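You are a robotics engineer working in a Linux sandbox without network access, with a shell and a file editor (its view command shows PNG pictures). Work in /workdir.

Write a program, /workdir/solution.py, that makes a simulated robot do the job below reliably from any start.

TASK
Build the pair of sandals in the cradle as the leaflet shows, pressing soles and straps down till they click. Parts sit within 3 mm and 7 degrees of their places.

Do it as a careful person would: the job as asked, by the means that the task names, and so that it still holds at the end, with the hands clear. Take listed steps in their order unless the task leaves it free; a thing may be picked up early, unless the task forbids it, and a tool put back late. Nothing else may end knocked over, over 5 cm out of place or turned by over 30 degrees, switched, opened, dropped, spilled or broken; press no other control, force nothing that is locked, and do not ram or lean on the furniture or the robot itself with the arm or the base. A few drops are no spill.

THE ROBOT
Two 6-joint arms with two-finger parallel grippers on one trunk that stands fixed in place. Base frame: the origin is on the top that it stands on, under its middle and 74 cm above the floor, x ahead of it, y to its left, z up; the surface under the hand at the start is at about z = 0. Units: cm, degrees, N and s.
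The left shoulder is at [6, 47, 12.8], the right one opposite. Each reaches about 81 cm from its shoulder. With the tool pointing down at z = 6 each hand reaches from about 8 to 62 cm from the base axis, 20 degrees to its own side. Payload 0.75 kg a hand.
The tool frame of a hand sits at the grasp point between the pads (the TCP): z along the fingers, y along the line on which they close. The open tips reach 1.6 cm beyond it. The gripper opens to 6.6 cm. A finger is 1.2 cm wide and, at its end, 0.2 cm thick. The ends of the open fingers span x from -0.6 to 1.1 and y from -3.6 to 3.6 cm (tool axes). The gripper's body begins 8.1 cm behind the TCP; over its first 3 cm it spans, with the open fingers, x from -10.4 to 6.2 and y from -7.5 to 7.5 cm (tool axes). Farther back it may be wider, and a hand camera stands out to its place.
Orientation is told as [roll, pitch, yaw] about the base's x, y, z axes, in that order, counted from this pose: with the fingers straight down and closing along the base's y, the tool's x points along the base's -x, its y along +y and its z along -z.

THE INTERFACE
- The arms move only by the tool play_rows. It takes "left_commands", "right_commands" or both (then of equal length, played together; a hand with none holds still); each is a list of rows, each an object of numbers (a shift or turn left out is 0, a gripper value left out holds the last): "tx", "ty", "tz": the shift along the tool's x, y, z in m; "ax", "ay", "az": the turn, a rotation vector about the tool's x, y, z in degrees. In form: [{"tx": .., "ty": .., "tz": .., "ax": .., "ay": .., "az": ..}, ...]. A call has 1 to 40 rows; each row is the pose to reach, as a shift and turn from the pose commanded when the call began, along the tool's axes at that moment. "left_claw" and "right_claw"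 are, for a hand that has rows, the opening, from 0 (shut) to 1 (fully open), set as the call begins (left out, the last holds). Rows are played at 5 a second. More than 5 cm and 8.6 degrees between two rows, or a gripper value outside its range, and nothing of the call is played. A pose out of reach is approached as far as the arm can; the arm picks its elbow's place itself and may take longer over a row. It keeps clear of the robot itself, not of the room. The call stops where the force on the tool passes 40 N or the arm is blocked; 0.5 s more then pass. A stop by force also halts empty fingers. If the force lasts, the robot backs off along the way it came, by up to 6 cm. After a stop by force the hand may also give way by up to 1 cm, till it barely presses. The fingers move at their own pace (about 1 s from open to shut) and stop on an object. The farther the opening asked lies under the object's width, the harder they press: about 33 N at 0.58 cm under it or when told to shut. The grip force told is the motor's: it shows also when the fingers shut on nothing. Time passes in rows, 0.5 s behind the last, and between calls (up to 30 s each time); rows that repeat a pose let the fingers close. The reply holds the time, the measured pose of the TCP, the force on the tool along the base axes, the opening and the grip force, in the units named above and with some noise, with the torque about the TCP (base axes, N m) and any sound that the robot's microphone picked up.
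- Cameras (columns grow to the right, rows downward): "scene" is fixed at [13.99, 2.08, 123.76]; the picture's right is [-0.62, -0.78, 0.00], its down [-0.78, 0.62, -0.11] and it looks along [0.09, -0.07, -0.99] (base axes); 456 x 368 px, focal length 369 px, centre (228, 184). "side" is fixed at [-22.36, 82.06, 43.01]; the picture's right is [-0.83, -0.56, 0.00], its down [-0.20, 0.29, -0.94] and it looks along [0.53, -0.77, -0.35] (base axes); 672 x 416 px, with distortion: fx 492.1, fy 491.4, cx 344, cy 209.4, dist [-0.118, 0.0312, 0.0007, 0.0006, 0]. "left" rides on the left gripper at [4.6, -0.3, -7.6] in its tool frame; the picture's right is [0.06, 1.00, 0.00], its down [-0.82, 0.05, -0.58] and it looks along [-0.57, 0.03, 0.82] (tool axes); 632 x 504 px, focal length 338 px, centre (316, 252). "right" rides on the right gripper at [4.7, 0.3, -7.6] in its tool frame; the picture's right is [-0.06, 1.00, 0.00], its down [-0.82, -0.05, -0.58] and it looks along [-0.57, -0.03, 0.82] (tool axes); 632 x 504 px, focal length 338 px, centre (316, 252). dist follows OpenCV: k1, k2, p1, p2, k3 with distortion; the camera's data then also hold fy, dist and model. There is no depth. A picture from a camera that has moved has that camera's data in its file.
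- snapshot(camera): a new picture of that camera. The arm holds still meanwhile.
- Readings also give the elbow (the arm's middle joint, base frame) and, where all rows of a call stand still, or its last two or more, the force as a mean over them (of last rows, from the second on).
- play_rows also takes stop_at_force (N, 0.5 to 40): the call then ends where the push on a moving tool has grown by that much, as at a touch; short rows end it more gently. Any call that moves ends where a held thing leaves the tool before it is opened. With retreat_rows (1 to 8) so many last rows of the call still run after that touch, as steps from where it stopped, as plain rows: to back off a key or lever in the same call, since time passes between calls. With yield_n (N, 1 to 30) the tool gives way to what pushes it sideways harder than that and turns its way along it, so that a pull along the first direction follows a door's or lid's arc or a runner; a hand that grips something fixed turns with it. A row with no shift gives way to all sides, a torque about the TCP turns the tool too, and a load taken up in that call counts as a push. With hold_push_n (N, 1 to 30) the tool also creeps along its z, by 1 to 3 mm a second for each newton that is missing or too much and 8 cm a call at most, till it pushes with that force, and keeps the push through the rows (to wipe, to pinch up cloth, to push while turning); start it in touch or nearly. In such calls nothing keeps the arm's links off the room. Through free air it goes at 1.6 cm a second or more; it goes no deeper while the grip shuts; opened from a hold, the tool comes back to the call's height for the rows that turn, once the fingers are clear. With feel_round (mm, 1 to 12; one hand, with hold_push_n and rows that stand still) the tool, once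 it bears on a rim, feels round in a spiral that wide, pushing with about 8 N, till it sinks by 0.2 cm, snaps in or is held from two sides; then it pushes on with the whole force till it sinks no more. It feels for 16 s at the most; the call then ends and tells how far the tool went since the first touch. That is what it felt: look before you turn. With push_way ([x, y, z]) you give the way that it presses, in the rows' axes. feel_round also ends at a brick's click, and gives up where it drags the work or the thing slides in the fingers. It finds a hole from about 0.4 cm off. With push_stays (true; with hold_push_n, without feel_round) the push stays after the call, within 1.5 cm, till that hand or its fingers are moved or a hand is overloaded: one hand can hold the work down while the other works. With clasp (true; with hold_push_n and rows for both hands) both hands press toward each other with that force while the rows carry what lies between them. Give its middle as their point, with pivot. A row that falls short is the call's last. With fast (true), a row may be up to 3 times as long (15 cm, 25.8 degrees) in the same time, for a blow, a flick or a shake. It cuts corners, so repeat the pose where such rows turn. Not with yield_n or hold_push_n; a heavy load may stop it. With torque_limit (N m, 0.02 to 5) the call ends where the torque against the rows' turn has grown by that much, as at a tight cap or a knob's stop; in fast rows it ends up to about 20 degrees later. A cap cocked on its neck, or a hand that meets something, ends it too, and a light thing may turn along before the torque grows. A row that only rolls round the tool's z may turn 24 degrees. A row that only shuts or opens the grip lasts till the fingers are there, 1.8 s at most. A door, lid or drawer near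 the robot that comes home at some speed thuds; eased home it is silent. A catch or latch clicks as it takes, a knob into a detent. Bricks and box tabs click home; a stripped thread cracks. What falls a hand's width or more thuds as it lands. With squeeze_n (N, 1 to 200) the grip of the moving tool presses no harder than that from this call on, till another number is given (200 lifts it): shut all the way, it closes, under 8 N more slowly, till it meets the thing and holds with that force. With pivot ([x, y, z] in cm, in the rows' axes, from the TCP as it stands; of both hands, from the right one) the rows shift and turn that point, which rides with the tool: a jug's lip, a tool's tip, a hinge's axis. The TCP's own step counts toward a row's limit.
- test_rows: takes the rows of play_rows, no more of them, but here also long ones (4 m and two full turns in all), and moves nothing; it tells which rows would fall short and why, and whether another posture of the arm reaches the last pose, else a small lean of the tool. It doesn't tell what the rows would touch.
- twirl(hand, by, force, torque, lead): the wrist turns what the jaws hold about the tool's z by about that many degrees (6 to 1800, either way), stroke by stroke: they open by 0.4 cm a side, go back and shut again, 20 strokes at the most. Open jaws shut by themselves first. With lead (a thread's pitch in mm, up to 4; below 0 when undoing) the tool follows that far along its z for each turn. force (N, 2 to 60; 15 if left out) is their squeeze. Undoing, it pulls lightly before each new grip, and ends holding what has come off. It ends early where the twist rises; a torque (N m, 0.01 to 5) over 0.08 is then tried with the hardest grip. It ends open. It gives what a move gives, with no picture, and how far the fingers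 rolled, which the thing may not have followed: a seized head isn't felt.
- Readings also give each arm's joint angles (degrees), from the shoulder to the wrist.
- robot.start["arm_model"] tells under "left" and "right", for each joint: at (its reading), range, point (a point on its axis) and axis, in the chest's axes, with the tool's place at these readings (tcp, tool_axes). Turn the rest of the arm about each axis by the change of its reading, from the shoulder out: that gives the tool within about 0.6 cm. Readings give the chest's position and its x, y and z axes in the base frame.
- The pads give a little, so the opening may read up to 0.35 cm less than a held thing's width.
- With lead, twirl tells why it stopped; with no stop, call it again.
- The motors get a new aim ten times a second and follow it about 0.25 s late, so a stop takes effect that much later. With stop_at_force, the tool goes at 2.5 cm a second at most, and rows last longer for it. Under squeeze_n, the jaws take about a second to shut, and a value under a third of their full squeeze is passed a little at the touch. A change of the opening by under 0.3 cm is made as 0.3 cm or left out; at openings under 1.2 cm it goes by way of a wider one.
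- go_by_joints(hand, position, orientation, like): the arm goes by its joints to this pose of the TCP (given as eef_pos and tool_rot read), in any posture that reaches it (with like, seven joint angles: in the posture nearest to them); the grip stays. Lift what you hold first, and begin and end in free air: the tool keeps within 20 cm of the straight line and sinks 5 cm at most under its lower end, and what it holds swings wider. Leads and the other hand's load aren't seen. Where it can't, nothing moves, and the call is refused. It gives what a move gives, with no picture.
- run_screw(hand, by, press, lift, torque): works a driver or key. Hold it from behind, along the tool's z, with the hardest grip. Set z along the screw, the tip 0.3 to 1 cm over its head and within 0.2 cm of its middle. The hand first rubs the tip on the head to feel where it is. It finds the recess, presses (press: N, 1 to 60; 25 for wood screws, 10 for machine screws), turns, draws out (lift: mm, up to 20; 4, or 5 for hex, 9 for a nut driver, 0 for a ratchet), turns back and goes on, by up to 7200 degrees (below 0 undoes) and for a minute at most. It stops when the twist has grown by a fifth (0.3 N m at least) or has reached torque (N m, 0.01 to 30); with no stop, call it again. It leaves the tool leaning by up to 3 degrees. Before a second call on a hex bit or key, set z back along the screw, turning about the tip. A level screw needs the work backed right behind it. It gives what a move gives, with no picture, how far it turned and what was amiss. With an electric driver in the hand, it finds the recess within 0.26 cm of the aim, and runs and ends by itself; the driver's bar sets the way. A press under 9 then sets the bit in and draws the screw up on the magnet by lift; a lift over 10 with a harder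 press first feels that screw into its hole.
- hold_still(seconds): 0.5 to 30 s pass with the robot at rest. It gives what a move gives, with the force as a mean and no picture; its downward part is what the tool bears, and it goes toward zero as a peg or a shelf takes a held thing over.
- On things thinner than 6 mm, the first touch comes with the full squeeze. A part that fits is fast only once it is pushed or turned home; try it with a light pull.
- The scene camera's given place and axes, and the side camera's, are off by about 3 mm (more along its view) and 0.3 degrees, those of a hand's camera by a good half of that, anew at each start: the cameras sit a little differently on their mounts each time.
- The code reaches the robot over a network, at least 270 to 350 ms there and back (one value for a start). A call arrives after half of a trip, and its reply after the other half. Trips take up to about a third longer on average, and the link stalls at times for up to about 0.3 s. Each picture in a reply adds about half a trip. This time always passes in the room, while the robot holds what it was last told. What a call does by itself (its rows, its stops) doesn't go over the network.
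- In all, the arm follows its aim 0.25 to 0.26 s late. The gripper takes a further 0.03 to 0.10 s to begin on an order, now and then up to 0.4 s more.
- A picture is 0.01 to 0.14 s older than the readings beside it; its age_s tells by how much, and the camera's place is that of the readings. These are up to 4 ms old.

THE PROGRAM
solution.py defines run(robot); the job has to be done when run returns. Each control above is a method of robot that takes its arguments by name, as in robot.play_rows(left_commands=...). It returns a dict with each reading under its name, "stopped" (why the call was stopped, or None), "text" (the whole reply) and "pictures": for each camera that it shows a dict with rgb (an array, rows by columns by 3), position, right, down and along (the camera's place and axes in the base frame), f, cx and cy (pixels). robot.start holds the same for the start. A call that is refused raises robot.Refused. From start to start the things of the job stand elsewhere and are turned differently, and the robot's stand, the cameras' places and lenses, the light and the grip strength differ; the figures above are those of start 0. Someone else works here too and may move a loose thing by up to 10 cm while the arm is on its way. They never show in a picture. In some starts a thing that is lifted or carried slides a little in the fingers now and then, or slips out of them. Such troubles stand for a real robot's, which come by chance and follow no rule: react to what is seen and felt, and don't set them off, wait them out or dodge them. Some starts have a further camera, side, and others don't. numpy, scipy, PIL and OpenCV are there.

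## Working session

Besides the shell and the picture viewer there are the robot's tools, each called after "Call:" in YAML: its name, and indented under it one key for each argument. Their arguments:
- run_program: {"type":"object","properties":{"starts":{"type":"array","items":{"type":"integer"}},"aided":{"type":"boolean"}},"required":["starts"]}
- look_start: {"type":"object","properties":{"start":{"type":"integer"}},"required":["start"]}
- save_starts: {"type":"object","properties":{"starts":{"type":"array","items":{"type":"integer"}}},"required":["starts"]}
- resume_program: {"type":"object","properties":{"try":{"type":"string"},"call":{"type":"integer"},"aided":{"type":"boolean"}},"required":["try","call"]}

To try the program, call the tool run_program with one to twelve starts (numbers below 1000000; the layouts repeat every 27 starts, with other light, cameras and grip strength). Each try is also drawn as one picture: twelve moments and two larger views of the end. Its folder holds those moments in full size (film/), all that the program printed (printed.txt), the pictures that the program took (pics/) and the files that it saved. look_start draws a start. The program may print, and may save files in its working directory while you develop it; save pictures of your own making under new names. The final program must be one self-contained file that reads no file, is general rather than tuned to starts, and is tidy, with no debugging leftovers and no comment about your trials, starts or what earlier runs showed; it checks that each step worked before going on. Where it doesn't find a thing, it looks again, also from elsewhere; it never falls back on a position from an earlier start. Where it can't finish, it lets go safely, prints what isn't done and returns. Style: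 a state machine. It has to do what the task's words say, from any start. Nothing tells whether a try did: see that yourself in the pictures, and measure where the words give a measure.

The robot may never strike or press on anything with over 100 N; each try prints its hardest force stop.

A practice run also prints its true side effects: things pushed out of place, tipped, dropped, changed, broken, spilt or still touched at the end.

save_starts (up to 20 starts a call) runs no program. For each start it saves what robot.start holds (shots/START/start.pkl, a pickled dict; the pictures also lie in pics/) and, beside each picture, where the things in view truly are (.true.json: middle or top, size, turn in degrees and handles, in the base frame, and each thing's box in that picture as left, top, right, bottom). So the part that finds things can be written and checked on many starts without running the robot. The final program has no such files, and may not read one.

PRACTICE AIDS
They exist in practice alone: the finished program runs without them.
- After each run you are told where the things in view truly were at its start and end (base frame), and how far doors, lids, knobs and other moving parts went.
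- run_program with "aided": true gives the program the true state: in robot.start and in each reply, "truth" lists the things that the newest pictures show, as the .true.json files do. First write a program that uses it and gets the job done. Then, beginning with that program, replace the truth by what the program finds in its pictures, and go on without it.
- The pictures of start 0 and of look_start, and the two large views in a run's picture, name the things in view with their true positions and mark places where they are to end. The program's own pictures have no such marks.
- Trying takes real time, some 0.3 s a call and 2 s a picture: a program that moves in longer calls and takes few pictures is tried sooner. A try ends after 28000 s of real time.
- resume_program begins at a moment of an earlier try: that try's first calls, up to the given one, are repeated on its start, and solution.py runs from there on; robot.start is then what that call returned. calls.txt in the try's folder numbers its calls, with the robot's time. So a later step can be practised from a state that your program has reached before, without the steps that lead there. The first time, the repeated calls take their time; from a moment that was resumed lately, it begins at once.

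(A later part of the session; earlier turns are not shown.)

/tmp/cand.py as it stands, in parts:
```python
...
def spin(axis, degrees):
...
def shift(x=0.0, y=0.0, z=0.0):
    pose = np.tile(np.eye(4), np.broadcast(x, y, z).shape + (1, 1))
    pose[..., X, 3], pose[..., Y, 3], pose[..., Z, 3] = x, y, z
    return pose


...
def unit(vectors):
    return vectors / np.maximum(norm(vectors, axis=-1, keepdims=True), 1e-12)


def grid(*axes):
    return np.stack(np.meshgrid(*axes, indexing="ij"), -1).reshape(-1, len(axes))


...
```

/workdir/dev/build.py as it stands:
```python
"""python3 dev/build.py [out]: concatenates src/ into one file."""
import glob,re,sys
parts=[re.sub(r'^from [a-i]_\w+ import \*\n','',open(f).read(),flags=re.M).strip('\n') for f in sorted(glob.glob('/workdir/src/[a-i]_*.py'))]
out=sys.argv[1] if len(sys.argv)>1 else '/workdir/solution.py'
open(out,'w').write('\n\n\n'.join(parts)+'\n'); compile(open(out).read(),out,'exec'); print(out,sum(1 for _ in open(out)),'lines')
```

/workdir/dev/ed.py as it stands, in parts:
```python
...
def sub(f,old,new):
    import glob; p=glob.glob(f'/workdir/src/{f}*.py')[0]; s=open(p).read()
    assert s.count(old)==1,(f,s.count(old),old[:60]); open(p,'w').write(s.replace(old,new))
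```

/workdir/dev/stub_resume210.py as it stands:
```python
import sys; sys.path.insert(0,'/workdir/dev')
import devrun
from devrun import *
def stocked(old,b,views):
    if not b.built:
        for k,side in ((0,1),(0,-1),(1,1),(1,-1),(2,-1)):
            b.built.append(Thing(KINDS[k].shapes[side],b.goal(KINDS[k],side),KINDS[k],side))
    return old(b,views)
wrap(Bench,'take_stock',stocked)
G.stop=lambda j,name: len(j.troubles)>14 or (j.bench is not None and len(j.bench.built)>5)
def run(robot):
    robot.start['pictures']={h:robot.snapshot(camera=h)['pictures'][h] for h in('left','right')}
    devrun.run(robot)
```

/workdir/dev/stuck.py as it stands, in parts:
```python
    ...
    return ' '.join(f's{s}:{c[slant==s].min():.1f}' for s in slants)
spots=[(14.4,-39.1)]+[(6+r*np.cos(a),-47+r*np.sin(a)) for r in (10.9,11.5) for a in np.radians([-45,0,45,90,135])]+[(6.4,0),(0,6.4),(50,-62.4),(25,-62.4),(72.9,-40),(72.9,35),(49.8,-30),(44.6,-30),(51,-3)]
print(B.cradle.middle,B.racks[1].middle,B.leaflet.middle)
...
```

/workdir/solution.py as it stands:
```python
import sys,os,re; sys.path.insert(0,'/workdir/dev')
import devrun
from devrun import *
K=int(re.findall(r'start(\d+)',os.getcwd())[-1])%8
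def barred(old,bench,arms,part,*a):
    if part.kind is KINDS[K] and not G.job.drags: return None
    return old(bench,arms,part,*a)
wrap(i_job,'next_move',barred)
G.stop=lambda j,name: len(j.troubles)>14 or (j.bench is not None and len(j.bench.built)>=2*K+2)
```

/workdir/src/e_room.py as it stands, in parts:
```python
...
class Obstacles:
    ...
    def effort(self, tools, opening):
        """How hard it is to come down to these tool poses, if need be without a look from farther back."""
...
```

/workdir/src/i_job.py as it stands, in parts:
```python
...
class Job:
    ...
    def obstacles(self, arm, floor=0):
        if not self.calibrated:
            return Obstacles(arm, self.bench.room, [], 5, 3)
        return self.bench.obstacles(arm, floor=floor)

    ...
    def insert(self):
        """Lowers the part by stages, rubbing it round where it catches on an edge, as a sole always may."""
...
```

Call:
run_program:
  starts: [0,1,2,3,4,5,6,7,10,18,26,20]
  aided: true

```text
start 0: the program ran to its end; ended at 390 s after 190 calls; force stops 0; side effects: none; picture: runs/045_start0/film.png
truly, at the start (base frame, cm): left outsole middle [25.0, 8.5, 0.8], turned -3.0 degrees; heel cushion middle [22.3, 42.5, 0.8], turned -6.0 degrees; right outsole middle [21.1, -24.1, 0.8], turned 175.0 degrees; heel cushion middle [24.3, -63.4, 0.8], turned -152.0 degrees; left cork midsole middle [24.4, 19.6, 0.9], turned 5.0 degrees; left footbed middle [13.8, 29.2, 0.4], turned -4.0 degrees; heel strap middle [1.5, 28.0, 0.9], turned 0.0 degrees; ankle strap middle [56.3, 38.8, 0.8], turned 138.0 degrees; middle strap middle [50.5, 21.3, 0.8], turned 147.0 degrees; toe strap middle [29.3, 32.6, 0.8], turned 53.0 degrees; right cork midsole middle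 [25.4, -36.2, 0.9], turned -5.0 degrees; right footbed middle [26.4, -49.3, 0.4], turned 5.0 degrees; heel strap middle [41.2, -57.1, 0.9], turned 57.0 degrees; ankle strap middle [43.3, -15.0, 0.8], turned -165.0 degrees; middle strap middle [51.7, -47.8, 0.8], turned 104.0 degrees; toe strap middle [31.5, -50.3, 1.5], turned 58.0 degrees
truly, at the end (base frame, cm): left outsole middle [27.2, -2.5, 2.0], turned 0.0 degrees; heel cushion middle [22.3, 42.5, 0.8], turned -6.0 degrees; right outsole middle [27.1, -13.5, 2.0], turned 0.0 degrees; heel cushion middle [24.3, -63.4, 0.8], turned -152.0 degrees; left cork midsole middle [24.4, 19.6, 0.9], turned 5.0 degrees; left footbed middle [13.8, 29.2, 0.4], turned -4.0 degrees; heel strap middle [1.5, 28.0, 0.9], turned 0.0 degrees; ankle strap middle [56.3, 38.8, 0.8], turned 138.0 degrees; middle strap middle [50.5, 21.3, 0.8], turned 147.0 degrees; toe strap middle [29.3, 32.6, 0.8], turned 53.0 degrees; right cork midsole middle [25.4, -36.2, 0.9], turned -5.0 degrees; right footbed middle [26.4, -49.3, 0.4], turned 5.0 degrees; heel strap middle [41.2, -57.1, 0.9], turned 57.0 degrees; ankle strap middle [43.3, -15.0, 0.8], turned -165.0 degrees; middle strap middle [51.7, -47.8, 0.8], turned 104.0 degrees; toe strap middle [31.5, -50.3, 1.5], turned 58.0 degrees
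Not done: left cork midsole, right cork midsole, left heel cushion, right heel cushion, left footbed, right footbed, left toe strap, right toe strap, left middle strap, right middle strap, left ankle strap, right ankle strap, left heel strap, right heel strap.
Slides in the fingers: 0. Troubles: no hand gets the outsole built in; no hand gets the outsole built in.
calls 190 moves 4 troubles 2 390s

start 1: the program ran to its end; ended at 595 s after 299 calls; force stops 0; side effects: none; picture: runs/045_start1/film.png
truly, at the start (base frame, cm): left outsole middle [28.9, 14.8, 0.8], turned -5.0 degrees; heel cushion middle [50.4, 35.3, 0.8], turned -11.0 degrees; right outsole middle [29.1, -20.4, 0.8], turned -2.0 degrees; left cork midsole middle [25.6, 24.6, 0.9], turned 3.0 degrees; left footbed middle [26.3, 36.8, 0.4], turned -4.0 degrees; heel strap middle [53.5, 27.5, 0.9], turned -123.0 degrees; ankle strap middle [60.2, 34.9, 0.8], turned 133.0 degrees; middle strap middle [45.5, 5.0, 0.8], turned 48.0 degrees; toe strap middle [29.5, 50.6, 0.8], turned 64.0 degrees; right cork midsole middle [30.7, -30.7, 0.9], turned 0.0 degrees; right footbed middle [24.6, -41.3, 0.4], turned -12.0 degrees; heel strap middle [45.0, -59.2, 0.9], turned 161.0 degrees; ankle strap middle [25.7, -39.5, 1.6], turned 77.0 degrees; middle strap middle [59.3, -37.7, 0.8], turned -137.0 degrees; toe strap middle [23.9, -52.4, 0.8], turned 8.0 degrees; sandal leaflet middle [62.4, -0.2, 13.3], turned -90.0 degrees
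truly, at the end (base frame, cm): left outsole middle [32.2, 2.5, 2.0], turned 0.0 degrees; heel cushion middle [50.4, 35.3, 0.8], turned -11.0 degrees; right outsole middle [32.1, -8.6, 2.0], turned 0.0 degrees; heel cushion middle [46.7, -52.1, 0.8], turned -86.0 degrees; left cork midsole middle [32.2, 2.5, 3.0], turned 0.0 degrees; left footbed middle [26.3, 36.8, 0.4], turned -4.0 degrees; heel strap middle [53.5, 27.5, 0.9], turned -123.0 degrees; ankle strap middle [60.2, 34.9, 0.8], turned 133.0 degrees; middle strap middle [45.5, 5.0, 0.8], turned 48.0 degrees; toe strap middle [29.5, 50.6, 0.8], turned 64.0 degrees; right cork midsole middle [32.1, -8.6, 3.0], turned 0.0 degrees; right footbed middle [24.6, -41.3, 0.4], turned -12.0 degrees; heel strap middle [45.0, -59.2, 0.9], turned 161.0 degrees; ankle strap middle [25.7, -39.5, 1.6], turned 77.0 degrees; middle strap middle [59.3, -37.7, 0.8], turned -137.0 degrees; toe strap middle [23.9, -52.4, 0.8], turned 8.0 degrees
Not done: left heel cushion, right heel cushion, left footbed, right footbed, left toe strap, right toe strap, left middle strap, right middle strap, left ankle strap, right ankle strap, left heel strap, right heel strap.
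Slides in the fingers: 0. Troubles: no hand gets the cork midsole built in; no hand gets the cork midsole built in; stopped in row 10 (left hand): the held thing left the tool; the commanded pose is now the measured one; the cork midsole isn't in the fingers.
calls 299 moves 7 troubles 4 517s

start 2: the program ran to its end; ended at 721 s after 343 calls; force stops 0; side effects: none; picture: runs/045_start2/film.png
truly, at the start (base frame, cm): left outsole middle [26.9, 13.2, 0.8], turned -18.0 degrees; heel cushion middle [27.7, 41.3, 0.8], turned 85.0 degrees; right outsole middle [27.8, -19.5, 0.8], turned -6.0 degrees; heel cushion middle [39.4, -59.7, 0.8], turned -167.0 degrees; left cork midsole middle [30.0, 24.4, 0.9], turned 2.0 degrees; left footbed middle [28.3, 33.7, 0.4], turned -1.0 degrees; heel strap middle [36.1, 42.2, 0.9], turned 129.0 degrees; ankle strap middle [54.3, 42.8, 0.8], turned 50.0 degrees; middle strap middle [56.7, 26.1, 0.8], turned -123.0 degrees; toe strap middle [42.4, 18.7, 0.8], turned 5.0 degrees; right cork midsole middle [18.2, -31.5, 0.9], turned -4.0 degrees; right footbed middle [26.0, -43.0, 0.4], turned -11.0 degrees; heel strap middle [24.6, -44.8, 1.4], turned 175.0 degrees; ankle strap middle [63.0, -42.7, 0.8], turned 107.0 degrees; middle strap middle [29.0, -53.1, 0.8], turned -94.0 degrees; toe strap middle [19.7, -54.7, 0.8], turned 64.0 degrees
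truly, at the end (base frame, cm): left outsole middle [32.2, 2.5, 2.0], turned 0.0 degrees; heel cushion middle [26.0, 2.6, 3.4], turned 86.0 degrees; right outsole middle [32.2, -8.5, 2.0], turned 0.0 degrees; heel cushion middle [26.0, -8.6, 3.4], turned -169.0 degrees; left cork midsole middle [32.2, 2.5, 3.0], turned 0.0 degrees; left footbed middle [28.3, 33.7, 0.4], turned -1.0 degrees; heel strap middle [36.1, 42.2, 0.9], turned 129.0 degrees; ankle strap middle [54.3, 42.8, 0.8], turned 50.0 degrees; middle strap middle [56.7, 26.1, 0.8], turned -123.0 degrees; toe strap middle [42.4, 18.7, 0.8], turned 5.0 degrees; right cork midsole middle [32.2, -8.5, 3.0], turned 0.0 degrees; right footbed middle [26.0, -43.0, 0.4], turned -11.0 degrees; heel strap middle [24.6, -44.8, 1.4], turned 175.0 degrees; ankle strap middle [63.0, -42.7, 0.8], turned 107.0 degrees; middle strap middle [29.0, -53.1, 0.8], turned -94.0 degrees; toe strap middle [19.7, -54.7, 0.8], turned 64.0 degrees
Not done: left footbed, right footbed, left toe strap, right toe strap, left middle strap, right middle strap, left ankle strap, right ankle strap, left heel strap, right heel strap.
Slides in the fingers: 0. Troubles: no hand gets the heel cushion built in; no hand gets the heel cushion built in.
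calls 343 moves 8 troubles 2 813s

start 3: the program ran to its end; ended at 945 s after 477 calls; force stops 0; side effects: none; picture: runs/045_start3/film.png
truly, at the start (base frame, cm): left outsole middle [22.2, 12.9, 0.8], turned 5.0 degrees; heel cushion middle [20.2, 49.0, 0.8], turned -8.0 degrees; right outsole middle [46.1, -6.4, 0.8], turned -89.0 degrees; heel cushion middle [41.6, -58.5, 0.8], turned 58.0 degrees; left cork midsole middle [28.7, 22.8, 0.9], turned -4.0 degrees; left footbed middle [30.7, 34.6, 0.4], turned 0.0 degrees; heel strap middle [42.9, 33.4, 1.6], turned -173.0 degrees; ankle strap middle [26.1, 32.0, 1.4], turned -90.0 degrees; middle strap middle [40.1, 12.8, 2.4], turned 170.0 degrees; toe strap middle [55.0, 28.4, 0.8], turned -42.0 degrees; right cork midsole middle [28.4, -22.4, 0.9], turned 5.0 degrees; right footbed middle [29.6, -38.6, 0.4], turned 7.0 degrees; heel strap middle [56.8, -30.2, 0.9], turned -84.0 degrees; ankle strap middle [38.4, -51.3, 0.8], turned 131.0 degrees; middle strap middle [50.5, -45.3, 2.4], turned 11.0 degrees; toe strap middle [22.3, -43.4, 1.2], turned -118.0 degrees
truly, at the end (base frame, cm): left outsole middle [32.3, 2.5, 2.0], turned 0.0 degrees; heel cushion middle [26.0, 2.5, 3.4], turned -145.0 degrees; right outsole middle [32.2, -8.5, 2.0], turned 0.0 degrees; heel cushion middle [26.0, -8.5, 3.4], turned -58.0 degrees; left cork midsole middle [32.3, 2.5, 3.0], turned 0.0 degrees; left footbed middle [32.3, 2.5, 3.9], turned 0.0 degrees; heel strap middle [28.5, 18.2, 0.9], turned 0.0 degrees; ankle strap middle [13.5, 18.2, 0.8], turned -53.0 degrees; middle strap middle [40.1, 12.8, 2.4], turned 170.0 degrees; toe strap middle [55.0, 28.4, 0.8], turned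 -42.0 degrees; right cork midsole middle [32.2, -8.5, 3.0], turned 0.0 degrees; right footbed middle [32.2, -8.5, 3.9], turned 0.0 degrees; heel strap middle [56.8, -30.2, 0.9], turned -84.0 degrees; ankle strap middle [38.4, -51.3, 0.8], turned 131.0 degrees; middle strap middle [50.5, -45.3, 2.4], turned 11.0 degrees; toe strap middle [22.0, -24.0, 0.8], turned -152.0 degrees
Not done: left toe strap, right toe strap, left middle strap, right middle strap, left ankle strap, right ankle strap, left heel strap, right heel strap.
Slides in the fingers: 0. Troubles: the outsole isn't where it was; no hand gets the footbed built in; no hand gets the footbed built in.
calls 477 moves 15 troubles 3 942s

start 4: the program ran to its end; ended at 1102 s after 549 calls; force stops 0; side effects: none; picture: runs/045_start4/film.png
truly, at the start (base frame, cm): left outsole middle [16.1, 13.2, 0.8], turned 12.0 degrees; heel cushion middle [42.2, 27.0, 0.8], turned -40.0 degrees; right outsole middle [26.7, -25.9, 0.8], turned -85.0 degrees; heel cushion middle [52.3, -40.8, 0.8], turned 145.0 degrees; left cork midsole middle [29.3, 23.7, 0.9], turned -1.0 degrees; left footbed middle [21.7, 36.3, 0.4], turned -4.0 degrees; heel strap middle [9.6, 21.6, 0.9], turned 112.0 degrees; ankle strap middle [41.1, -22.1, 0.8], turned -21.0 degrees; middle strap middle [56.9, 23.6, 0.8], turned -119.0 degrees; toe strap middle [63.7, 39.8, 0.8], turned -67.0 degrees; right cork midsole middle [27.3, -53.9, 0.9], turned 28.0 degrees; right footbed middle [30.7, -40.6, 0.4], turned 0.0 degrees; heel strap middle [66.6, -38.7, 0.9], turned -132.0 degrees; ankle strap middle [15.0, -5.9, 0.8], turned 159.0 degrees; middle strap middle [36.7, 14.6, 0.8], turned 17.0 degrees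; toe strap middle [44.9, -52.4, 0.8], turned -48.0 degrees
truly, at the end (base frame, cm): left outsole middle [32.2, 2.6, 2.0], turned 1.0 degrees; heel cushion middle [25.9, 2.5, 3.4], turned -176.0 degrees; right outsole middle [32.2, -8.5, 2.0], turned 0.0 degrees; heel cushion middle [26.0, -8.6, 3.4], turned -9.0 degrees; left cork midsole middle [32.2, 2.6, 3.0], turned 1.0 degrees; left footbed middle [32.2, 2.6, 3.9], turned 1.0 degrees; heel strap middle [9.6, 21.6, 0.9], turned 112.0 degrees; ankle strap middle [34.7, -20.9, 0.8], turned -40.0 degrees; middle strap middle [56.9, 23.6, 0.8], turned -119.0 degrees; toe strap middle [37.4, 2.5, 4.5], turned -180.0 degrees; right cork midsole middle [32.2, -8.5, 3.0], turned 0.0 degrees; right footbed middle [32.2, -8.5, 3.9], turned 0.0 degrees; heel strap middle [66.6, -38.7, 0.9], turned -132.0 degrees; ankle strap middle [15.0, -5.9, 0.8], turned 159.0 degrees; middle strap middle [36.7, 14.6, 0.8], turned 17.0 degrees; toe strap middle [37.4, -8.4, 4.5], turned -179.0 degrees
Not done: left middle strap, right middle strap, left ankle strap, right ankle strap, left heel strap, right heel strap.
Slides in the fingers: 0. Troubles: no hand gets the toe strap built in; no hand gets the toe strap built in; the fingers didn't close on the toe strap.
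calls 549 moves 13 troubles 3 1038s

start 5: the program ran to its end; ended at 1431 s after 740 calls; force stops 0; side effects: none; picture: runs/045_start5/film.png
truly, at the start (base frame, cm): left outsole middle [24.1, 13.3, 0.8], turned 19.0 degrees; heel cushion middle [57.2, 21.0, 0.8], turned -31.0 degrees; right outsole middle [27.7, -27.5, 0.8], turned -25.0 degrees; heel cushion middle [59.5, -38.6, 0.8], turned -60.0 degrees; left cork midsole middle [29.7, 25.0, 0.9], turned -2.0 degrees; left footbed middle [27.1, 38.7, 0.4], turned -28.0 degrees; heel strap middle [59.7, 48.2, 0.9], turned -112.0 degrees; ankle strap middle [31.6, 44.2, 0.8], turned 39.0 degrees; middle strap middle [46.8, -8.6, 0.8], turned -143.0 degrees; toe strap middle [60.4, 30.0, 0.8], turned 153.0 degrees; right cork midsole middle [30.2, -55.0, 0.9], turned 90.0 degrees; right footbed middle [31.4, -39.6, 0.4], turned 1.0 degrees; heel strap middle [46.1, -31.8, 1.6], turned 159.0 degrees; ankle strap middle [46.9, 2.3, 0.8], turned 59.0 degrees; middle strap middle [44.3, -53.7, 0.8], turned 63.0 degrees; toe strap middle [23.3, -41.1, 1.2], turned -116.0 degrees
truly, at the end (base frame, cm): left outsole middle [32.2, 2.5, 2.0], turned 0.0 degrees; heel cushion middle [26.0, 2.5, 3.4], turned -143.0 degrees; right outsole middle [32.2, -8.5, 2.0], turned 0.0 degrees; heel cushion middle [26.0, -8.6, 3.4], turned -98.0 degrees; left cork midsole middle [32.2, 2.5, 3.0], turned 0.0 degrees; left footbed middle [32.2, 2.5, 3.9], turned 0.0 degrees; heel strap middle [59.7, 48.2, 0.9], turned -112.0 degrees; ankle strap middle [31.6, 44.2, 0.8], turned 39.0 degrees; middle strap middle [34.5, 2.7, 4.9], turned -180.0 degrees; toe strap middle [37.4, 2.4, 4.5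], turned -180.0 degrees; right cork midsole middle [32.2, -8.5, 3.0], turned 0.0 degrees; right footbed middle [32.2, -8.5, 3.9], turned 0.0 degrees; heel strap middle [24.1, -23.3, 0.9], turned 141.0 degrees; ankle strap middle [46.9, 2.3, 0.8], turned 59.0 degrees; middle strap middle [34.5, -8.7, 4.9], turned -180.0 degrees; toe strap middle [37.4, -8.4, 4.5], turned -180.0 degrees
Not done: left ankle strap, right ankle strap, left heel strap, right heel strap.
Slides in the fingers: 0. Troubles: stopped in row 16 (right hand): the held thing left the tool; the commanded pose is now the measured one; the cork midsole isn't in the fingers; the cork midsole isn't where it was; the cork midsole isn't where it was; the footbed doesn't lie in its place; no hand gets the middle strap built in; no hand gets the middle strap built in.
calls 740 moves 26 troubles 7 1244s

start 6: the program ran to its end; ended at 1291 s after 690 calls; force stops 0; side effects: none; picture: runs/045_start6/film.png
truly, at the start (base frame, cm): left outsole middle [25.7, 15.2, 0.8], turned -176.0 degrees; heel cushion middle [29.3, 42.1, 0.8], turned 90.0 degrees; right outsole middle [31.2, -20.2, 0.8], turned -12.0 degrees; heel cushion middle [34.5, -56.9, 0.8], turned -147.0 degrees; left cork midsole middle [25.1, 24.6, 0.9], turned -1.0 degrees; left footbed middle [28.0, 34.9, 0.4], turned -5.0 degrees; heel strap middle [41.1, 42.4, 0.9], turned 178.0 degrees; ankle strap middle [48.4, 50.0, 0.8], turned -52.0 degrees; middle strap middle [62.3, 21.9, 0.8], turned -164.0 degrees; toe strap middle [11.5, 30.0, 0.8], turned 86.0 degrees; right cork midsole middle [30.7, -30.7, 0.9], turned 0.0 degrees; right footbed middle [30.7, -40.6, 0.4], turned 0.0 degrees; heel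 strap middle [60.3, -41.5, 0.9], turned -83.0 degrees; ankle strap middle [29.8, -49.3, 0.8], turned -104.0 degrees; middle strap middle [63.0, -34.8, 0.8], turned -125.0 degrees; toe strap middle [21.2, -38.4, 1.2], turned 154.0 degrees
truly, at the end (base frame, cm): left outsole middle [32.2, 2.6, 2.0], turned -1.0 degrees; heel cushion middle [26.0, 2.7, 3.4], turned 45.0 degrees; right outsole middle [32.2, -8.5, 2.0], turned -1.0 degrees; heel cushion middle [26.0, -8.6, 3.4], turned 58.0 degrees; left cork midsole middle [32.2, 2.6, 3.0], turned -1.0 degrees; left footbed middle [32.2, 2.6, 3.9], turned -1.0 degrees; heel strap middle [41.1, 42.4, 0.9], turned 178.0 degrees; ankle strap middle [31.5, 2.8, 5.4], turned 179.0 degrees; middle strap middle [34.5, 2.7, 4.9], turned 179.0 degrees; toe strap middle [37.4, 2.4, 4.5], turned 180.0 degrees; right cork midsole middle [32.2, -8.5, 3.0], turned 0.0 degrees; right footbed middle [32.2, -8.6, 3.9], turned 0.0 degrees; heel strap middle [60.3, -41.5, 0.9], turned -83.0 degrees; ankle strap middle [31.6, -8.8, 5.4], turned 180.0 degrees; middle strap middle [34.5, -8.7, 4.9], turned -180.0 degrees; toe strap middle [37.4, -8.5, 4.5], turned 180.0 degrees
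Not done: left heel strap, right heel strap.
Slides in the fingers: 1. Troubles: the middle strap isn't where it was; no hand gets the ankle strap built in; no hand gets the ankle strap built in.
calls 690 moves 24 troubles 3 1177s

start 7: the program ran to its end; ended at 1552 s after 806 calls; force stops 0; side effects: none; picture: runs/045_start7/film.png
truly, at the start (base frame, cm): left outsole middle [20.4, 12.4, 0.8], turned 163.0 degrees; heel cushion middle [54.1, 34.2, 0.8], turned -36.0 degrees; right outsole middle [33.4, -21.6, 0.8], turned -4.0 degrees; heel cushion middle [53.4, -38.5, 0.8], turned 160.0 degrees; left cork midsole middle [29.0, 24.7, 0.9], turned -4.0 degrees; left footbed middle [29.8, 34.5, 0.4], turned 0.0 degrees; heel strap middle [58.8, 39.4, 0.9], turned 84.0 degrees; ankle strap middle [47.8, -0.4, 0.8], turned -98.0 degrees; middle strap middle [40.5, 34.9, 1.2], turned -2.0 degrees; toe strap middle [32.4, 46.4, 0.8], turned -144.0 degrees; right cork midsole middle [10.6, -29.3, 0.9], turned 6.0 degrees; right footbed middle [34.5, -38.0, 0.4], turned -10.0 degrees; heel strap middle [32.7, -52.6, 0.9], turned 119.0 degrees; ankle strap middle [47.6, -12.7, 0.8], turned -12.0 degrees; middle strap middle [42.2, -47.2, 0.8], turned -37.0 degrees; toe strap middle [28.2, -35.1, 1.2], turned 134.0 degrees
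truly, at the end (base frame, cm): left outsole middle [32.3, 2.6, 2.0], turned 0.0 degrees; heel cushion middle [26.0, 2.7, 3.4], turned 143.0 degrees; right outsole middle [32.2, -8.6, 2.0], turned 0.0 degrees; heel cushion middle [26.0, -8.6, 3.4], turned -5.0 degrees; left cork midsole middle [32.3, 2.6, 3.0], turned 0.0 degrees; left footbed middle [32.3, 2.6, 3.9], turned 0.0 degrees; heel strap middle [26.4, 2.7, 5.1], turned 0.0 degrees; ankle strap middle [31.6, 2.8, 5.4], turned -180.0 degrees; middle strap middle [34.5, 2.7, 4.9], turned 179.0 degrees; toe strap middle [37.4, 2.4, 4.5], turned 180.0 degrees; right cork midsole middle [32.2, -8.6, 3.0], turned 0.0 degrees; right footbed middle [32.2, -8.6, 3.9], turned -1.0 degrees; heel strap middle [26.4, -8.7, 5.1], turned -1.0 degrees; ankle strap middle [31.6, -8.8, 5.4], turned -180.0 degrees; middle strap middle [34.5, -8.8, 4.9], turned 180.0 degrees; toe strap middle [37.4, -8.5, 4.5], turned -179.0 degrees
Both sandals are built.
Slides in the fingers: 0. Troubles: the cork midsole isn't where it was; the middle strap isn't where it was; no hand gets the heel strap built in; no hand gets the heel strap built in.
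calls 806 moves 25 troubles 4 1341s

start 10: the program ran to its end; ended at 709 s after 352 calls; force stops 0; side effects: none; picture: runs/045_start10/film.png
truly, at the start (base frame, cm): left outsole middle [28.5, 13.9, 0.8], turned 5.0 degrees; right outsole middle [29.0, -20.1, 0.8], turned -4.0 degrees; heel cushion middle [56.2, -44.0, 0.8], turned -105.0 degrees; left cork midsole middle [26.8, 25.1, 0.9], turned -4.0 degrees; left footbed middle [25.5, 34.8, 0.4], turned 5.0 degrees; heel strap middle [38.8, 34.6, 0.9], turned 75.0 degrees; ankle strap middle [42.4, 16.6, 0.8], turned 6.0 degrees; middle strap middle [37.7, 44.9, 0.8], turned 77.0 degrees; toe strap middle [61.1, 36.8, 0.8], turned -7.0 degrees; right cork midsole middle [27.0, -31.0, 0.9], turned -7.0 degrees; right footbed middle [24.7, -43.2, 0.4], turned 10.0 degrees; heel strap middle [57.0, -26.6, 0.9], turned -51.0 degrees; ankle strap middle [14.2, -1.4, 0.8], turned -142.0 degrees; middle strap middle [46.0, 3.1, 0.8], turned 82.0 degrees; toe strap middle [33.9, -54.7, 0.8], turned 166.0 degrees; sandal leaflet middle [61.7, -0.4, 13.3], turned -90.0 degrees
truly, at the end (base frame, cm): left outsole middle [32.2, 2.5, 2.0], turned -1.0 degrees; heel cushion middle [26.0, 2.7, 3.4], turned 41.0 degrees; right outsole middle [32.3, -8.6, 2.0], turned 0.0 degrees; heel cushion middle [26.0, -8.7, 3.4], turned -177.0 degrees; left cork midsole middle [32.2, 2.5, 3.0], turned 0.0 degrees; left footbed middle [25.5, 34.8, 0.4], turned 5.0 degrees; heel strap middle [38.8, 34.6, 0.9], turned 75.0 degrees; ankle strap middle [42.4, 16.6, 0.8], turned 6.0 degrees; middle strap middle [37.7, 44.9, 0.8], turned 77.0 degrees; toe strap middle [61.1, 36.8, 0.8], turned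 -7.0 degrees; right cork midsole middle [32.3, -8.6, 3.0], turned 0.0 degrees; right footbed middle [24.7, -43.2, 0.4], turned 10.0 degrees; heel strap middle [57.0, -26.6, 0.9], turned -51.0 degrees; ankle strap middle [14.2, -1.4, 0.8], turned -142.0 degrees; middle strap middle [46.0, 3.1, 0.8], turned 82.0 degrees; toe strap middle [33.9, -54.7, 0.8], turned 166.0 degrees
Not done: left footbed, right footbed, left toe strap, right toe strap, left middle strap, right middle strap, left ankle strap, right ankle strap, left heel strap, right heel strap.
Slides in the fingers: 0. Troubles: no hand gets the heel cushion built in; no hand gets the heel cushion built in.
calls 352 moves 8 troubles 2 813s

start 18: the program ran to its end; ended at 726 s after 349 calls; force stops 0; side effects: none; picture: runs/045_start18/film.png
truly, at the start (base frame, cm): left outsole middle [23.8, 19.5, 0.8], turned -120.0 degrees; heel cushion middle [40.9, 47.9, 0.8], turned 22.0 degrees; right outsole middle [30.5, -20.4, 0.8], turned 8.0 degrees; heel cushion middle [8.0, -17.1, 0.8], turned -42.0 degrees; left cork midsole middle [47.4, -4.4, 0.9], turned 90.0 degrees; left footbed middle [20.2, 35.5, 0.4], turned -4.0 degrees; heel strap middle [30.5, 35.3, 1.0], turned -102.0 degrees; ankle strap middle [37.5, 23.7, 0.8], turned -9.0 degrees; middle strap middle [36.0, 42.2, 0.8], turned 144.0 degrees; toe strap middle [54.3, 21.4, 0.8], turned 169.0 degrees; right cork midsole middle [30.3, -30.5, 0.9], turned -2.0 degrees; right footbed middle [32.3, -40.0, 0.4], turned 3.0 degrees; heel strap middle [37.9, -48.3, 0.9], turned -173.0 degrees; ankle strap middle [11.8, -2.4, 0.8], turned 179.0 degrees; middle strap middle [65.3, -41.2, 0.8], turned -88.0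 degrees; toe strap middle [54.7, -34.7, 0.8], turned 30.0 degrees
truly, at the end (base frame, cm): left outsole middle [32.2, 2.5, 2.0], turned 0.0 degrees; heel cushion middle [25.9, 2.6, 3.4], turned -146.0 degrees; right outsole middle [32.2, -8.6, 2.0], turned 0.0 degrees; heel cushion middle [26.0, -8.7, 3.4], turned -89.0 degrees; left cork midsole middle [32.2, 2.5, 3.0], turned 0.0 degrees; left footbed middle [20.2, 35.5, 0.4], turned -4.0 degrees; heel strap middle [30.5, 35.3, 1.0], turned -102.0 degrees; ankle strap middle [37.5, 23.7, 0.8], turned -9.0 degrees; middle strap middle [36.0, 42.2, 0.8], turned 144.0 degrees; toe strap middle [54.3, 21.4, 0.8], turned 169.0 degrees; right cork midsole middle [32.2, -8.6, 3.0], turned 0.0 degrees; right footbed middle [32.3, -40.0, 0.4], turned 3.0 degrees; heel strap middle [37.9, -48.3, 0.9], turned -173.0 degrees; ankle strap middle [11.8, -2.4, 0.8], turned 179.0 degrees; middle strap middle [65.3, -41.2, 0.8], turned -88.0 degrees; toe strap middle [54.7, -34.7, 0.8], turned 30.0 degrees
Not done: left footbed, right footbed, left toe strap, right toe strap, left middle strap, right middle strap, left ankle strap, right ankle strap, left heel strap, right heel strap.
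Slides in the fingers: 0. Troubles: no hand gets the heel cushion built in; no hand gets the heel cushion built in.
calls 349 moves 8 troubles 2 835s

start 26: the program ran to its end; ended at 634 s after 311 calls; force stops 0; side effects: none; picture: runs/045_start26/film.png
truly, at the start (base frame, cm): left outsole middle [21.6, 14.0, 0.8], turned 4.0 degrees; heel cushion middle [14.0, 34.4, 0.8], turned 160.0 degrees; right outsole middle [21.1, -19.8, 0.8], turned -18.0 degrees; heel cushion middle [27.5, -55.6, 0.8], turned -1.0 degrees; left cork midsole middle [16.4, 25.4, 0.9], turned -1.0 degrees; left footbed middle [34.4, 35.6, 0.4], turned 1.0 degrees; heel strap middle [38.4, 46.8, 0.9], turned -135.0 degrees; ankle strap middle [56.3, 37.3, 0.8], turned -116.0 degrees; middle strap middle [42.7, 18.7, 0.8], turned -74.0 degrees; toe strap middle [35.4, 35.2, 1.5], turned -141.0 degrees; right cork midsole middle [27.6, -31.4, 0.9], turned 5.0 degrees; right footbed middle [31.5, -43.6, 0.4], turned -6.0 degrees; heel strap middle [42.8, -57.3, 0.9], turned 75.0 degrees; ankle strap middle [46.8, 5.2, 0.8], turned -118.0 degrees; middle strap middle [47.6, -12.3, 0.8], turned 138.0 degrees; toe strap middle [63.4, -39.1, 0.8], turned -117.0 degrees
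truly, at the end (base frame, cm): left outsole middle [32.2, 2.5, 2.0], turned 0.0 degrees; heel cushion middle [25.9, 2.5, 3.4], turned 137.0 degrees; right outsole middle [32.3, -8.6, 2.0], turned 0.0 degrees; heel cushion middle [26.0, -8.6, 3.4], turned -37.0 degrees; left cork midsole middle [32.2, 2.5, 3.0], turned 0.0 degrees; left footbed middle [34.4, 35.6, 0.4], turned 1.0 degrees; heel strap middle [38.4, 46.8, 0.9], turned -135.0 degrees; ankle strap middle [56.3, 37.3, 0.8], turned -116.0 degrees; middle strap middle [42.7, 18.7, 0.8], turned -74.0 degrees; toe strap middle [35.4, 35.2, 1.5], turned -141.0 degrees; right cork midsole middle [32.3, -8.6, 3.0], turned 0.0 degrees; right footbed middle [31.5, -43.6, 0.4], turned -6.0 degrees; heel strap middle [42.8, -57.3, 0.9], turned 75.0 degrees; ankle strap middle [46.8, 5.2, 0.8], turned -118.0 degrees; middle strap middle [47.6, -12.3, 0.8], turned 138.0 degrees; toe strap middle [63.4, -39.1, 0.8], turned -117.0 degrees
Not done: left footbed, right footbed, left toe strap, right toe strap, left middle strap, right middle strap, left ankle strap, right ankle strap, left heel strap, right heel strap.
Slides in the fingers: 0. Troubles: no hand gets the heel cushion built in; no hand gets the heel cushion built in.
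calls 311 moves 8 troubles 2 802s

start 20: the program ran to its end; ended at 1037 s after 529 calls; force stops 0; side effects: none; picture: runs/045_start20/film.png
truly, at the start (base frame, cm): left outsole middle [46.2, 42.7, 0.8], turned 171.0 degrees; heel cushion middle [58.6, 25.5, 0.8], turned -17.0 degrees; right outsole middle [28.6, -25.8, 0.8], turned 175.0 degrees; heel cushion middle [12.4, -34.5, 0.8], turned 173.0 degrees; left cork midsole middle [23.1, 12.5, 0.9], turned 135.0 degrees; left footbed middle [27.5, 27.1, 0.4], turned 7.0 degrees; heel strap middle [21.8, 39.4, 0.9], turned 11.0 degrees; ankle strap middle [54.2, 17.3, 0.8], turned -160.0 degrees; middle strap middle [36.8, 10.0, 0.8], turned 168.0 degrees; toe strap middle [28.1, 31.1, 1.2], turned 89.0 degrees; right cork midsole middle [30.7, -35.7, 0.9], turned 0.0 degrees; right footbed middle [30.5, -46.1, 0.4], turned -5.0 degrees; heel strap middle [47.6, -13.0, 0.9], turned -145.0 degrees; ankle strap middle [47.6, -6.5, 0.8], turned 16.0 degrees; middle strap middle [16.3, -58.5, 0.8], turned 159.0 degrees; toe strap middle [24.7, -59.9, 0.8], turned 33.0 degrees
truly, at the end (base frame, cm): left outsole middle [32.2, -2.5, 2.0], turned 0.0 degrees; heel cushion middle [26.0, -2.4, 3.4], turned -23.0 degrees; right outsole middle [32.2, -13.6, 2.0], turned 0.0 degrees; heel cushion middle [25.9, -13.6, 3.4], turned 143.0 degrees; left cork midsole middle [32.2, -2.5, 3.0], turned 0.0 degrees; left footbed middle [32.2, -2.5, 3.9], turned 0.0 degrees; heel strap middle [21.8, 39.4, 0.9], turned 11.0 degrees; ankle strap middle [54.2, 17.3, 0.8], turned -160.0 degrees; middle strap middle [36.8, 10.0, 0.8], turned 168.0 degrees; toe strap middle [37.4, -2.6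, 4.5], turned 180.0 degrees; right cork midsole middle [32.2, -13.6, 3.0], turned 0.0 degrees; right footbed middle [32.2, -13.6, 3.9], turned 0.0 degrees; heel strap middle [47.6, -13.0, 0.9], turned -145.0 degrees; ankle strap middle [47.6, -6.5, 0.8], turned 16.0 degrees; middle strap middle [16.3, -58.5, 0.8], turned 159.0 degrees; toe strap middle [37.3, -13.5, 4.5], turned 180.0 degrees
Not done: left middle strap, right middle strap, left ankle strap, right ankle strap, left heel strap, right heel strap.
Slides in the fingers: 0. Troubles: the cork midsole isn't where it was; no hand gets the toe strap built in; no hand gets the toe strap built in.
calls 529 moves 15 troubles 3 1035s
```

```bash
cd /workdir; python3 dev/build.py; for d in runs/045_start*; do echo "== $d"; grep -A8 "^  drag" $d/log.txt | sed 's/\(stock.\{38\}\).*/\1/' | grep -v confirm | cut -c1-150 | head -8; done
```

```text
/workdir/solution.py 2444 lines
== runs/045_start0
  drag @135 311s
    close_in 3 [0.08 0.06 0.09] rot [0.1 -0.1 -0.0]
    sink 141 0.79 went [0.01 0.01 -0.82] F [1.5, 1.9, 3.4] 
  search @142 324s
    stock 2 views: 16 loose 0 built; cork midso
  approach @147 332s
MOVE outsole -1 at [22 -24 1] c2.4 right w5.0+1.6 b14 q [46 9 124 10 60 -140] > [67 13 114 -20 51 74] 
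== runs/045_start1
  drag @182 370s
    close_in 3 [-0.07 -0.13 -0.11] rot [-0.1 0.5 -0.2]
    sink 187 0.59 went [0.13 0.07 -0.45] F [0.4, 0.4, 2.9] 
  search @188 378s
    stock 2 views: 14 loose 2 built; heel cushi
  approach @193 385s
MOVE cork midsole -1 at [33 -29 1] c2.0 right w5.0+1.6 b0 q [37 4 129 -1 45 -143] > [59 25 93 -1 62 -120] 
== runs/045_start10
  drag @271 470s
    close_in 12 [-0.25 0.52 -0.10] rot [0.7 0.4 0.2]
    sink 285 0.60 went [-0.42 0.84 -0.64] F [1.0, -3.9, -0.4] 
  search @286 483s
    stock 2 views: 12 loose 4 built; footbed [2
  approach @292 624s
MOVE heel cushion 1 at [11 34 1] c12.8 left w2.3+1.8 b15 q [-64 -13 149 -5 58 -6] > [-72 27 87 14 61 100] 
== runs/045_start18
  drag @277 479s
    close_in 3 [-0.02 0.11 0.03] rot [0.1 -0.0 0.1]
    sink 283 0.73 went [0.03 0.00 -0.78] F [1.1, 0.2, 2.2] 
  search @284 489s
    stock 2 views: 12 loose 4 built; footbed [3
  approach @289 638s
MOVE heel cushion 1 at [42 50 1] c12.5 left w2.3+1.8 b-0 q [5 14 113 1 53 -20] > [-67 31 79 1 70 75] 
== runs/045_start2
  drag @250 442s
    close_in 3 [-0.02 0.05 -0.02] rot [0.0 0.2 0.0]
    sink 256 0.68 went [-0.02 -0.00 -0.69] F [1.3, -0.3, 3.8] 
  search @257 451s
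    stock 2 views: 12 loose 4 built; footbed [2
  approach @262 585s
MOVE heel cushion -1 at [40 -57 1] c12.8 right w2.3+1.8 b5 q [-8 7 125 -20 40 -114] > [68 30 82 -12 80 -36] 
== runs/045_start20
  drag @422 925s
    close_in 3 [-0.05 0.04 -0.05] rot [0.1 0.1 0.2]
    sink 427 0.65 went [0.03 -0.02 -0.64] F [-0.3, -1.6, 2.8] 
  search @428 932s
    stock 2 views: 8 loose 8 built; middle stra
  approach @433 937s
MOVE toe strap 1 at [19 13 1] c2.0 left w5.5+1.1 b48 q [-47 23 113 -45 65 -47] > [-73 41 72 52 61 -97] 
== runs/045_start26
  drag @244 421s
    close_in 3 [0.01 -0.09 0.09] rot [-0.3 -0.1 -0.1]
    sink 250 0.79 went [0.05 -0.01 -0.82] F [0.0, -1.3, 2.9] 
  search @251 429s
    stock 2 views: 12 loose 4 built; footbed [3
  approach @256 585s
MOVE heel cushion -1 at [25 -54 1] c12.5 right w2.3+1.8 b-0 q [-20 -14 148 0 45 8] > [62 21 96 1 63 126] 
== runs/045_start3
  drag @336 774s
    close_in 3 [0.01 0.07 -0.00] rot [-0.2 0.0 0.2]
    sink 342 0.70 went [0.02 -0.01 -0.74] F [-0.4, -0.9, 2.4] 
  search @343 784s
    stock 2 views: 10 loose 6 built; toe strap 
  approach @348 792s
MOVE heel strap 1 at [43 34 2] c1.3 left w4.3+1.8 b-8 q [-18 29 86 -4 85 -10] > [-72 7 130 54 42 71] ASIDE [28 18 1]
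== runs/045_start4
  drag @421 916s
    close_in 3 [0.11 -0.07 0.11] rot [0.0 -0.0 0.2]
    sink 427 0.81 went [0.30 -0.03 -0.55] F [2.8, -0.6, 2.2] 
  search @428 924s
    stock 2 views: 8 loose 8 built; middle stra
  approach @434 930s
MOVE toe strap 1 at [64 40 1] c2.4 left w5.5+1.1 b48 q [7 58 47 -42 83 -77] > [-71 33 87 57 57 -103] 
== runs/045_start5
  drag @610 1110s
    close_in 3 [0.01 -0.01 -0.07] rot [-0.3 0.3 0.1]
    sink 615 0.63 went [-0.00 0.07 -0.59] F [1.0, 0.3, 3.1] 
  search @616 1116s
    stock 2 views: 6 loose 10 built; ankle stra
  approach @621 1121s
MOVE middle strap -1 at [44 -54 1] c4.4 right w5.3+1.3 b120 q [-8 39 76 -2 94 -10] > [-14 9 129 35 59 45] ASIDE [34 -42 1]
== runs/045_start6
  drag @613 1095s
    close_in 3 [-0.01 -0.06 -0.02] rot [-0.0 0.1 0.2]
    sink 619 0.68 went [-0.05 -0.02 -0.70] F [1.1, -0.7, 2.8] 
  search @620 1101s
    stock 2 views: 4 loose 12 built; heel strap
  approach @625 1106s
MOVE ankle strap 1 at [48 50 1] c2.6 left w4.6+1.8 b68 q [10 36 80 -10 83 -30] > [-83 35 96 79 70 -129] 
== runs/045_start7
  drag @729 1240s
    close_in 3 [0.02 -0.02 0.09] rot [-0.3 -0.2 0.3]
    sink 736 0.79 went [0.01 0.03 -0.77] F [1.4, -0.4, 2.6] 
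  search @737 1249s
    stock 2 views: 2 loose 14 built; heel strap
  approach @742 1255s
MOVE heel strap 1 at [58 39 1] c0.5 left w4.3+1.8 b-8 q [-22 47 59 38 85 -111] > [-62 35 68 -4 80 -59] 
```

```bash
cd /workdir; python3 - <<'EOF'
import sys; sys.path.insert(0,'dev')
from ed import sub
sub('h_', '''    point = top[norm(top - top.mean(0), axis=1).argmin()] + [0, 0, 0.15]
    yaw, slant, heading = grid(np.arange(0, 360, 45), [0, 18, 36, 48], np.arange(0, 360, 30)).T
    turns = spin(Z, heading) @ spin(Y, slant) @ spin(Z, yaw) @ DOWN
    corners = put(turns, FINGERTIP[:2])
    tools = shift(*(point - corners[np.arange(len(turns)), corners[..., Z].argmin(1)]).T) @ turns
    ends = np.array([tools, shift(*way) @ tools])
    costs = [bench.obstacles(arm, part).effort(ends, 0).max(0) + slant / 40 for arm in arms]''',
'''    ahead, yaw, slant, heading = grid([0, 0.6], np.arange(0, 360, 45), [0, 18, 36, 48], np.arange(0, 360, 30)).T
    points = top[norm(top - top.mean(0) - np.outer(ahead, unit(way))[:, None], axis=2).argmin(1)] + [0, 0, 0.15]
    turns = spin(Z, heading) @ spin(Y, slant) @ spin(Z, yaw) @ DOWN
    corners = put(turns, FINGERTIP[:2])
    tools = shift(*(points - corners[np.arange(len(turns)), corners[..., Z].argmin(1)]).T) @ turns
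    ends = np.array([tools, shift(*way) @ tools])
    costs = [bench.obstacles(arm, part).effort(ends, 0).max(0) + slant / 40 + 5 * ahead for arm in arms]''')
EOF
sed -i 's/for r in (10.9,11.5)/for r in (10.45,10.9,11.5)/' dev/stuck.py; time python3 dev/stuck.py 1 | sed 's/ q\[[^]]*\]//g' | cut -c1-200; python3 - <<'EOF'
import sys; sys.path[:0]=['/workdir/src']
from h_plan import *
for k in KINDS:
    c=k.shapes[1].cloud; print(k.name,len(c),(c[:,2]>c[:,2].max()-.1).sum())
EOF
cp dev/stub_resume210.py solution.py
```

```text
[31.9 -3.1  0.8] [ 45.3 -31.7   2.1] [62.4 -0.  13.2]
14.4,-39.1 ['4.7', 'drag r s36 [3.  1.7]', '2.3', 'drag r s36 [3.  1.7]', 'drag r s36 [3.  1.7]']
13.4,-54.4 ['-', '-', '-', '-', '-']
16.4,-47.0 ['drag r s36 [3.5 0. ]', 'drag r s36 [3.5 0. ]', 'drag r s36 [3.5 0. ]', '-', 'drag r s36 [3.5 0. ]']
13.4,-39.6 ['-', 'drag r s36 [3.  1.7]', '-', '-', '-']
6.0,-36.5 ['drag r s36 [0.  3.5]', '-', 'drag r s36 [0.  3.5]', 'drag r s36 [0.  3.5]', 'drag r s36 [0.  3.5]']
-1.4,-39.6 ['-', '-', '-', 'drag r s48 [-1.7  3. ]', '-']
13.7,-54.7 ['-', '-', '-', '-', '-']
16.9,-47.0 ['drag r s36 [3.5 0. ]', '9.3', 'drag r s36 [3.5 0. ]', 'drag r s36 [3.5 0. ]', 'drag r s36 [3.5 0. ]']
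13.7,-39.3 ['drag r s36 [2.5 2.5]', 'drag r s36 [2.5 2.5]', '3.5', 'drag r s36 [2.5 2.5]', 'drag r s36 [2.5 2.5]']
6.0,-36.1 ['drag r s36 [0.  3.5]', 'drag r s36 [0.  3.5]', 'drag r s36 [0.  3.5]', '9.3', 'drag r s36 [0.  3.5]']
-1.7,-39.3 ['drag r s48 [-1.7  3. ]', 'drag r s48 [-1.7  3. ]', 'drag r s48 [-1.7  3. ]', 'drag r s48 [-1.7  3. ]', 'drag r s48 [-1.7  3. ]']
14.1,-55.1 ['-', '-', '-', '-', 'drag r s48 [ 1.8 -3. ]']
17.5,-47.0 ['drag r s36 [3.5 0. ]', '2.3', 'drag r s36 [3.5 0. ]', 'drag r s36 [3.5 0. ]', 'drag r s36 [3.5 0. ]']
14.1,-38.9 ['12.9', 'drag r s36 [3.  1.7]', '2.3', 'drag r s36 [3.  1.7]', 'drag r s36 [3.  1.7]']
6.0,-35.5 ['11.7', 'drag r s36 [0.9 3.4]', 'drag r s36 [0.9 3.4]', '2.3', 'drag r s36 [0.9 3.4]']
-2.1,-38.9 ['drag r s48 [-0.9  3.4]', 'drag r s48 [-0.9  3.4]', 'drag r s48 [-0.9  3.4]', 'drag r s48 [-0.9  3.4]', 'drag r s48 [-0.9  3.4]']
6.4,0.0 ['4.5', '2.3', '8.5', '4.3', '12.3']
0.0,6.4 ['7.5', 'drag l s48 [0.  3.5]', '12.9', '7.9', '12.7']
50.0,-62.4 ['2.3', 'drag r s48 [0.9 3.4]', '7.9', '2.3', '8.7']
25.0,-62.4 ['2.3', 'drag r s48 [0.9 3.4]', 'drag r s48 [0.9 3.4]', '1.5', 'drag r s48 [0.9 3.4]']
72.9,-40.0 ['6.1', '4.4', '15.1', 'drag r s48 [-3.4  0.9]', '14.7']
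72.9,35.0 ['4.3', '3.7', 'drag l s48 [-3.4  0.9]', 'drag l s48 [-3.4  0.9]', '10.4']
49.8,-30.0 ['1.3', 'drag r s0 [3.5 0. ]', 'drag r s0 [3.5 0. ]', '3.3', '7.1']
44.6,-30.0 ['4.3', '4.7', 'drag r s0 [-3.5  0. ]', '13.8', '13.5']
51.0,-3.0 ['1.0', '4.1', '3.5', '2.4', '3.4']
outsole 4780 34
cork midsole 4680 12
heel cushion 1044 116
footbed 3828 1914
toe strap 1188 126
middle strap 1395 117
ankle strap 1431 72
heel strap 1261 155
real	0m17.837s
user	0m17.254s
sys	0m0.812s
```

Call:
resume_program:
  try: "043_start210"
  call: 471
  aided: true

```text
start 210: the program ran to its end; ended at 1334 s after 203 calls; force stops 0; side effects: none; picture: runs/046_start210/film.png
truly, at the start (base frame, cm): left outsole middle [30.7, 14.7, 0.8], turned 0.0 degrees; heel cushion middle [32.8, 50.7, 0.8], turned -88.0 degrees; right outsole middle [29.5, -18.8, 0.8], turned 173.0 degrees; heel cushion middle [53.3, -45.4, 0.8], turned 10.0 degrees; left cork midsole middle [24.4, 24.2, 0.9], turned -5.0 degrees; left footbed middle [25.1, 35.0, 0.4], turned 12.0 degrees; heel strap middle [43.0, 14.3, 0.9], turned 86.0 degrees; ankle strap middle [60.3, 36.3, 0.8], turned 20.0 degrees; middle strap middle [17.2, 7.9, 0.8], turned -156.0 degrees; toe strap middle [53.4, 34.3, 0.8], turned -156.0 degrees; right cork midsole middle [28.9, -30.2, 0.9], turned -5.0 degrees; right footbed middle [30.8, -40.7, 0.4], turned -2.0 degrees; heel strap middle [33.0, -56.7, 0.9], turned -28.0 degrees; ankle strap middle [36.1, -48.4, 0.8], turned 132.0 degrees; middle strap middle [29.2, -44.3, 1.2], turned -127.0 degrees; toe strap middle [43.3, -24.6, 0.8], turned 30.0 degrees
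truly, at the end (base frame, cm): left outsole middle [32.2, 2.5, 2.0], turned 0.0 degrees; heel cushion middle [25.9, 2.5, 3.4], turned 66.0 degrees; right outsole middle [32.2, -8.5, 2.0], turned 0.0 degrees; heel cushion middle [25.9, -8.6, 3.4], turned -113.0 degrees; left cork midsole middle [32.2, 2.5, 3.0], turned 0.0 degrees; left footbed middle [25.1, 35.0, 0.4], turned 12.0 degrees; heel strap middle [43.0, 14.3, 0.9], turned 86.0 degrees; ankle strap middle [60.3, 36.3, 0.8], turned 20.0 degrees; middle strap middle [17.2, 7.9, 0.8], turned -156.0 degrees; toe strap middle [53.4, 34.3, 0.8], turned -156.0 degrees; right cork midsole middle [32.2, -8.5, 3.0], turned 0.0 degrees; right footbed middle [30.8, -40.7, 0.4], turned -2.0 degrees; heel strap middle [33.0, -56.7, 0.9], turned -28.0 degrees; ankle strap middle [36.1, -48.4, 0.8], turned 132.0 degrees; middle strap middle [29.2, -44.3, 1.2], turned -127.0 degrees; toe strap middle [43.3, -24.6, 0.8], turned 30.0 degrees
Not done: left footbed, right footbed, left toe strap, right toe strap, left middle strap, right middle strap, left ankle strap, right ankle strap, left heel strap, right heel strap.
Slides in the fingers: 0. Troubles: no hand gets the heel cushion built in; no hand gets the heel cushion built in; the heel cushion isn't where it was.
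calls 201 moves 4 troubles 3 277s
```

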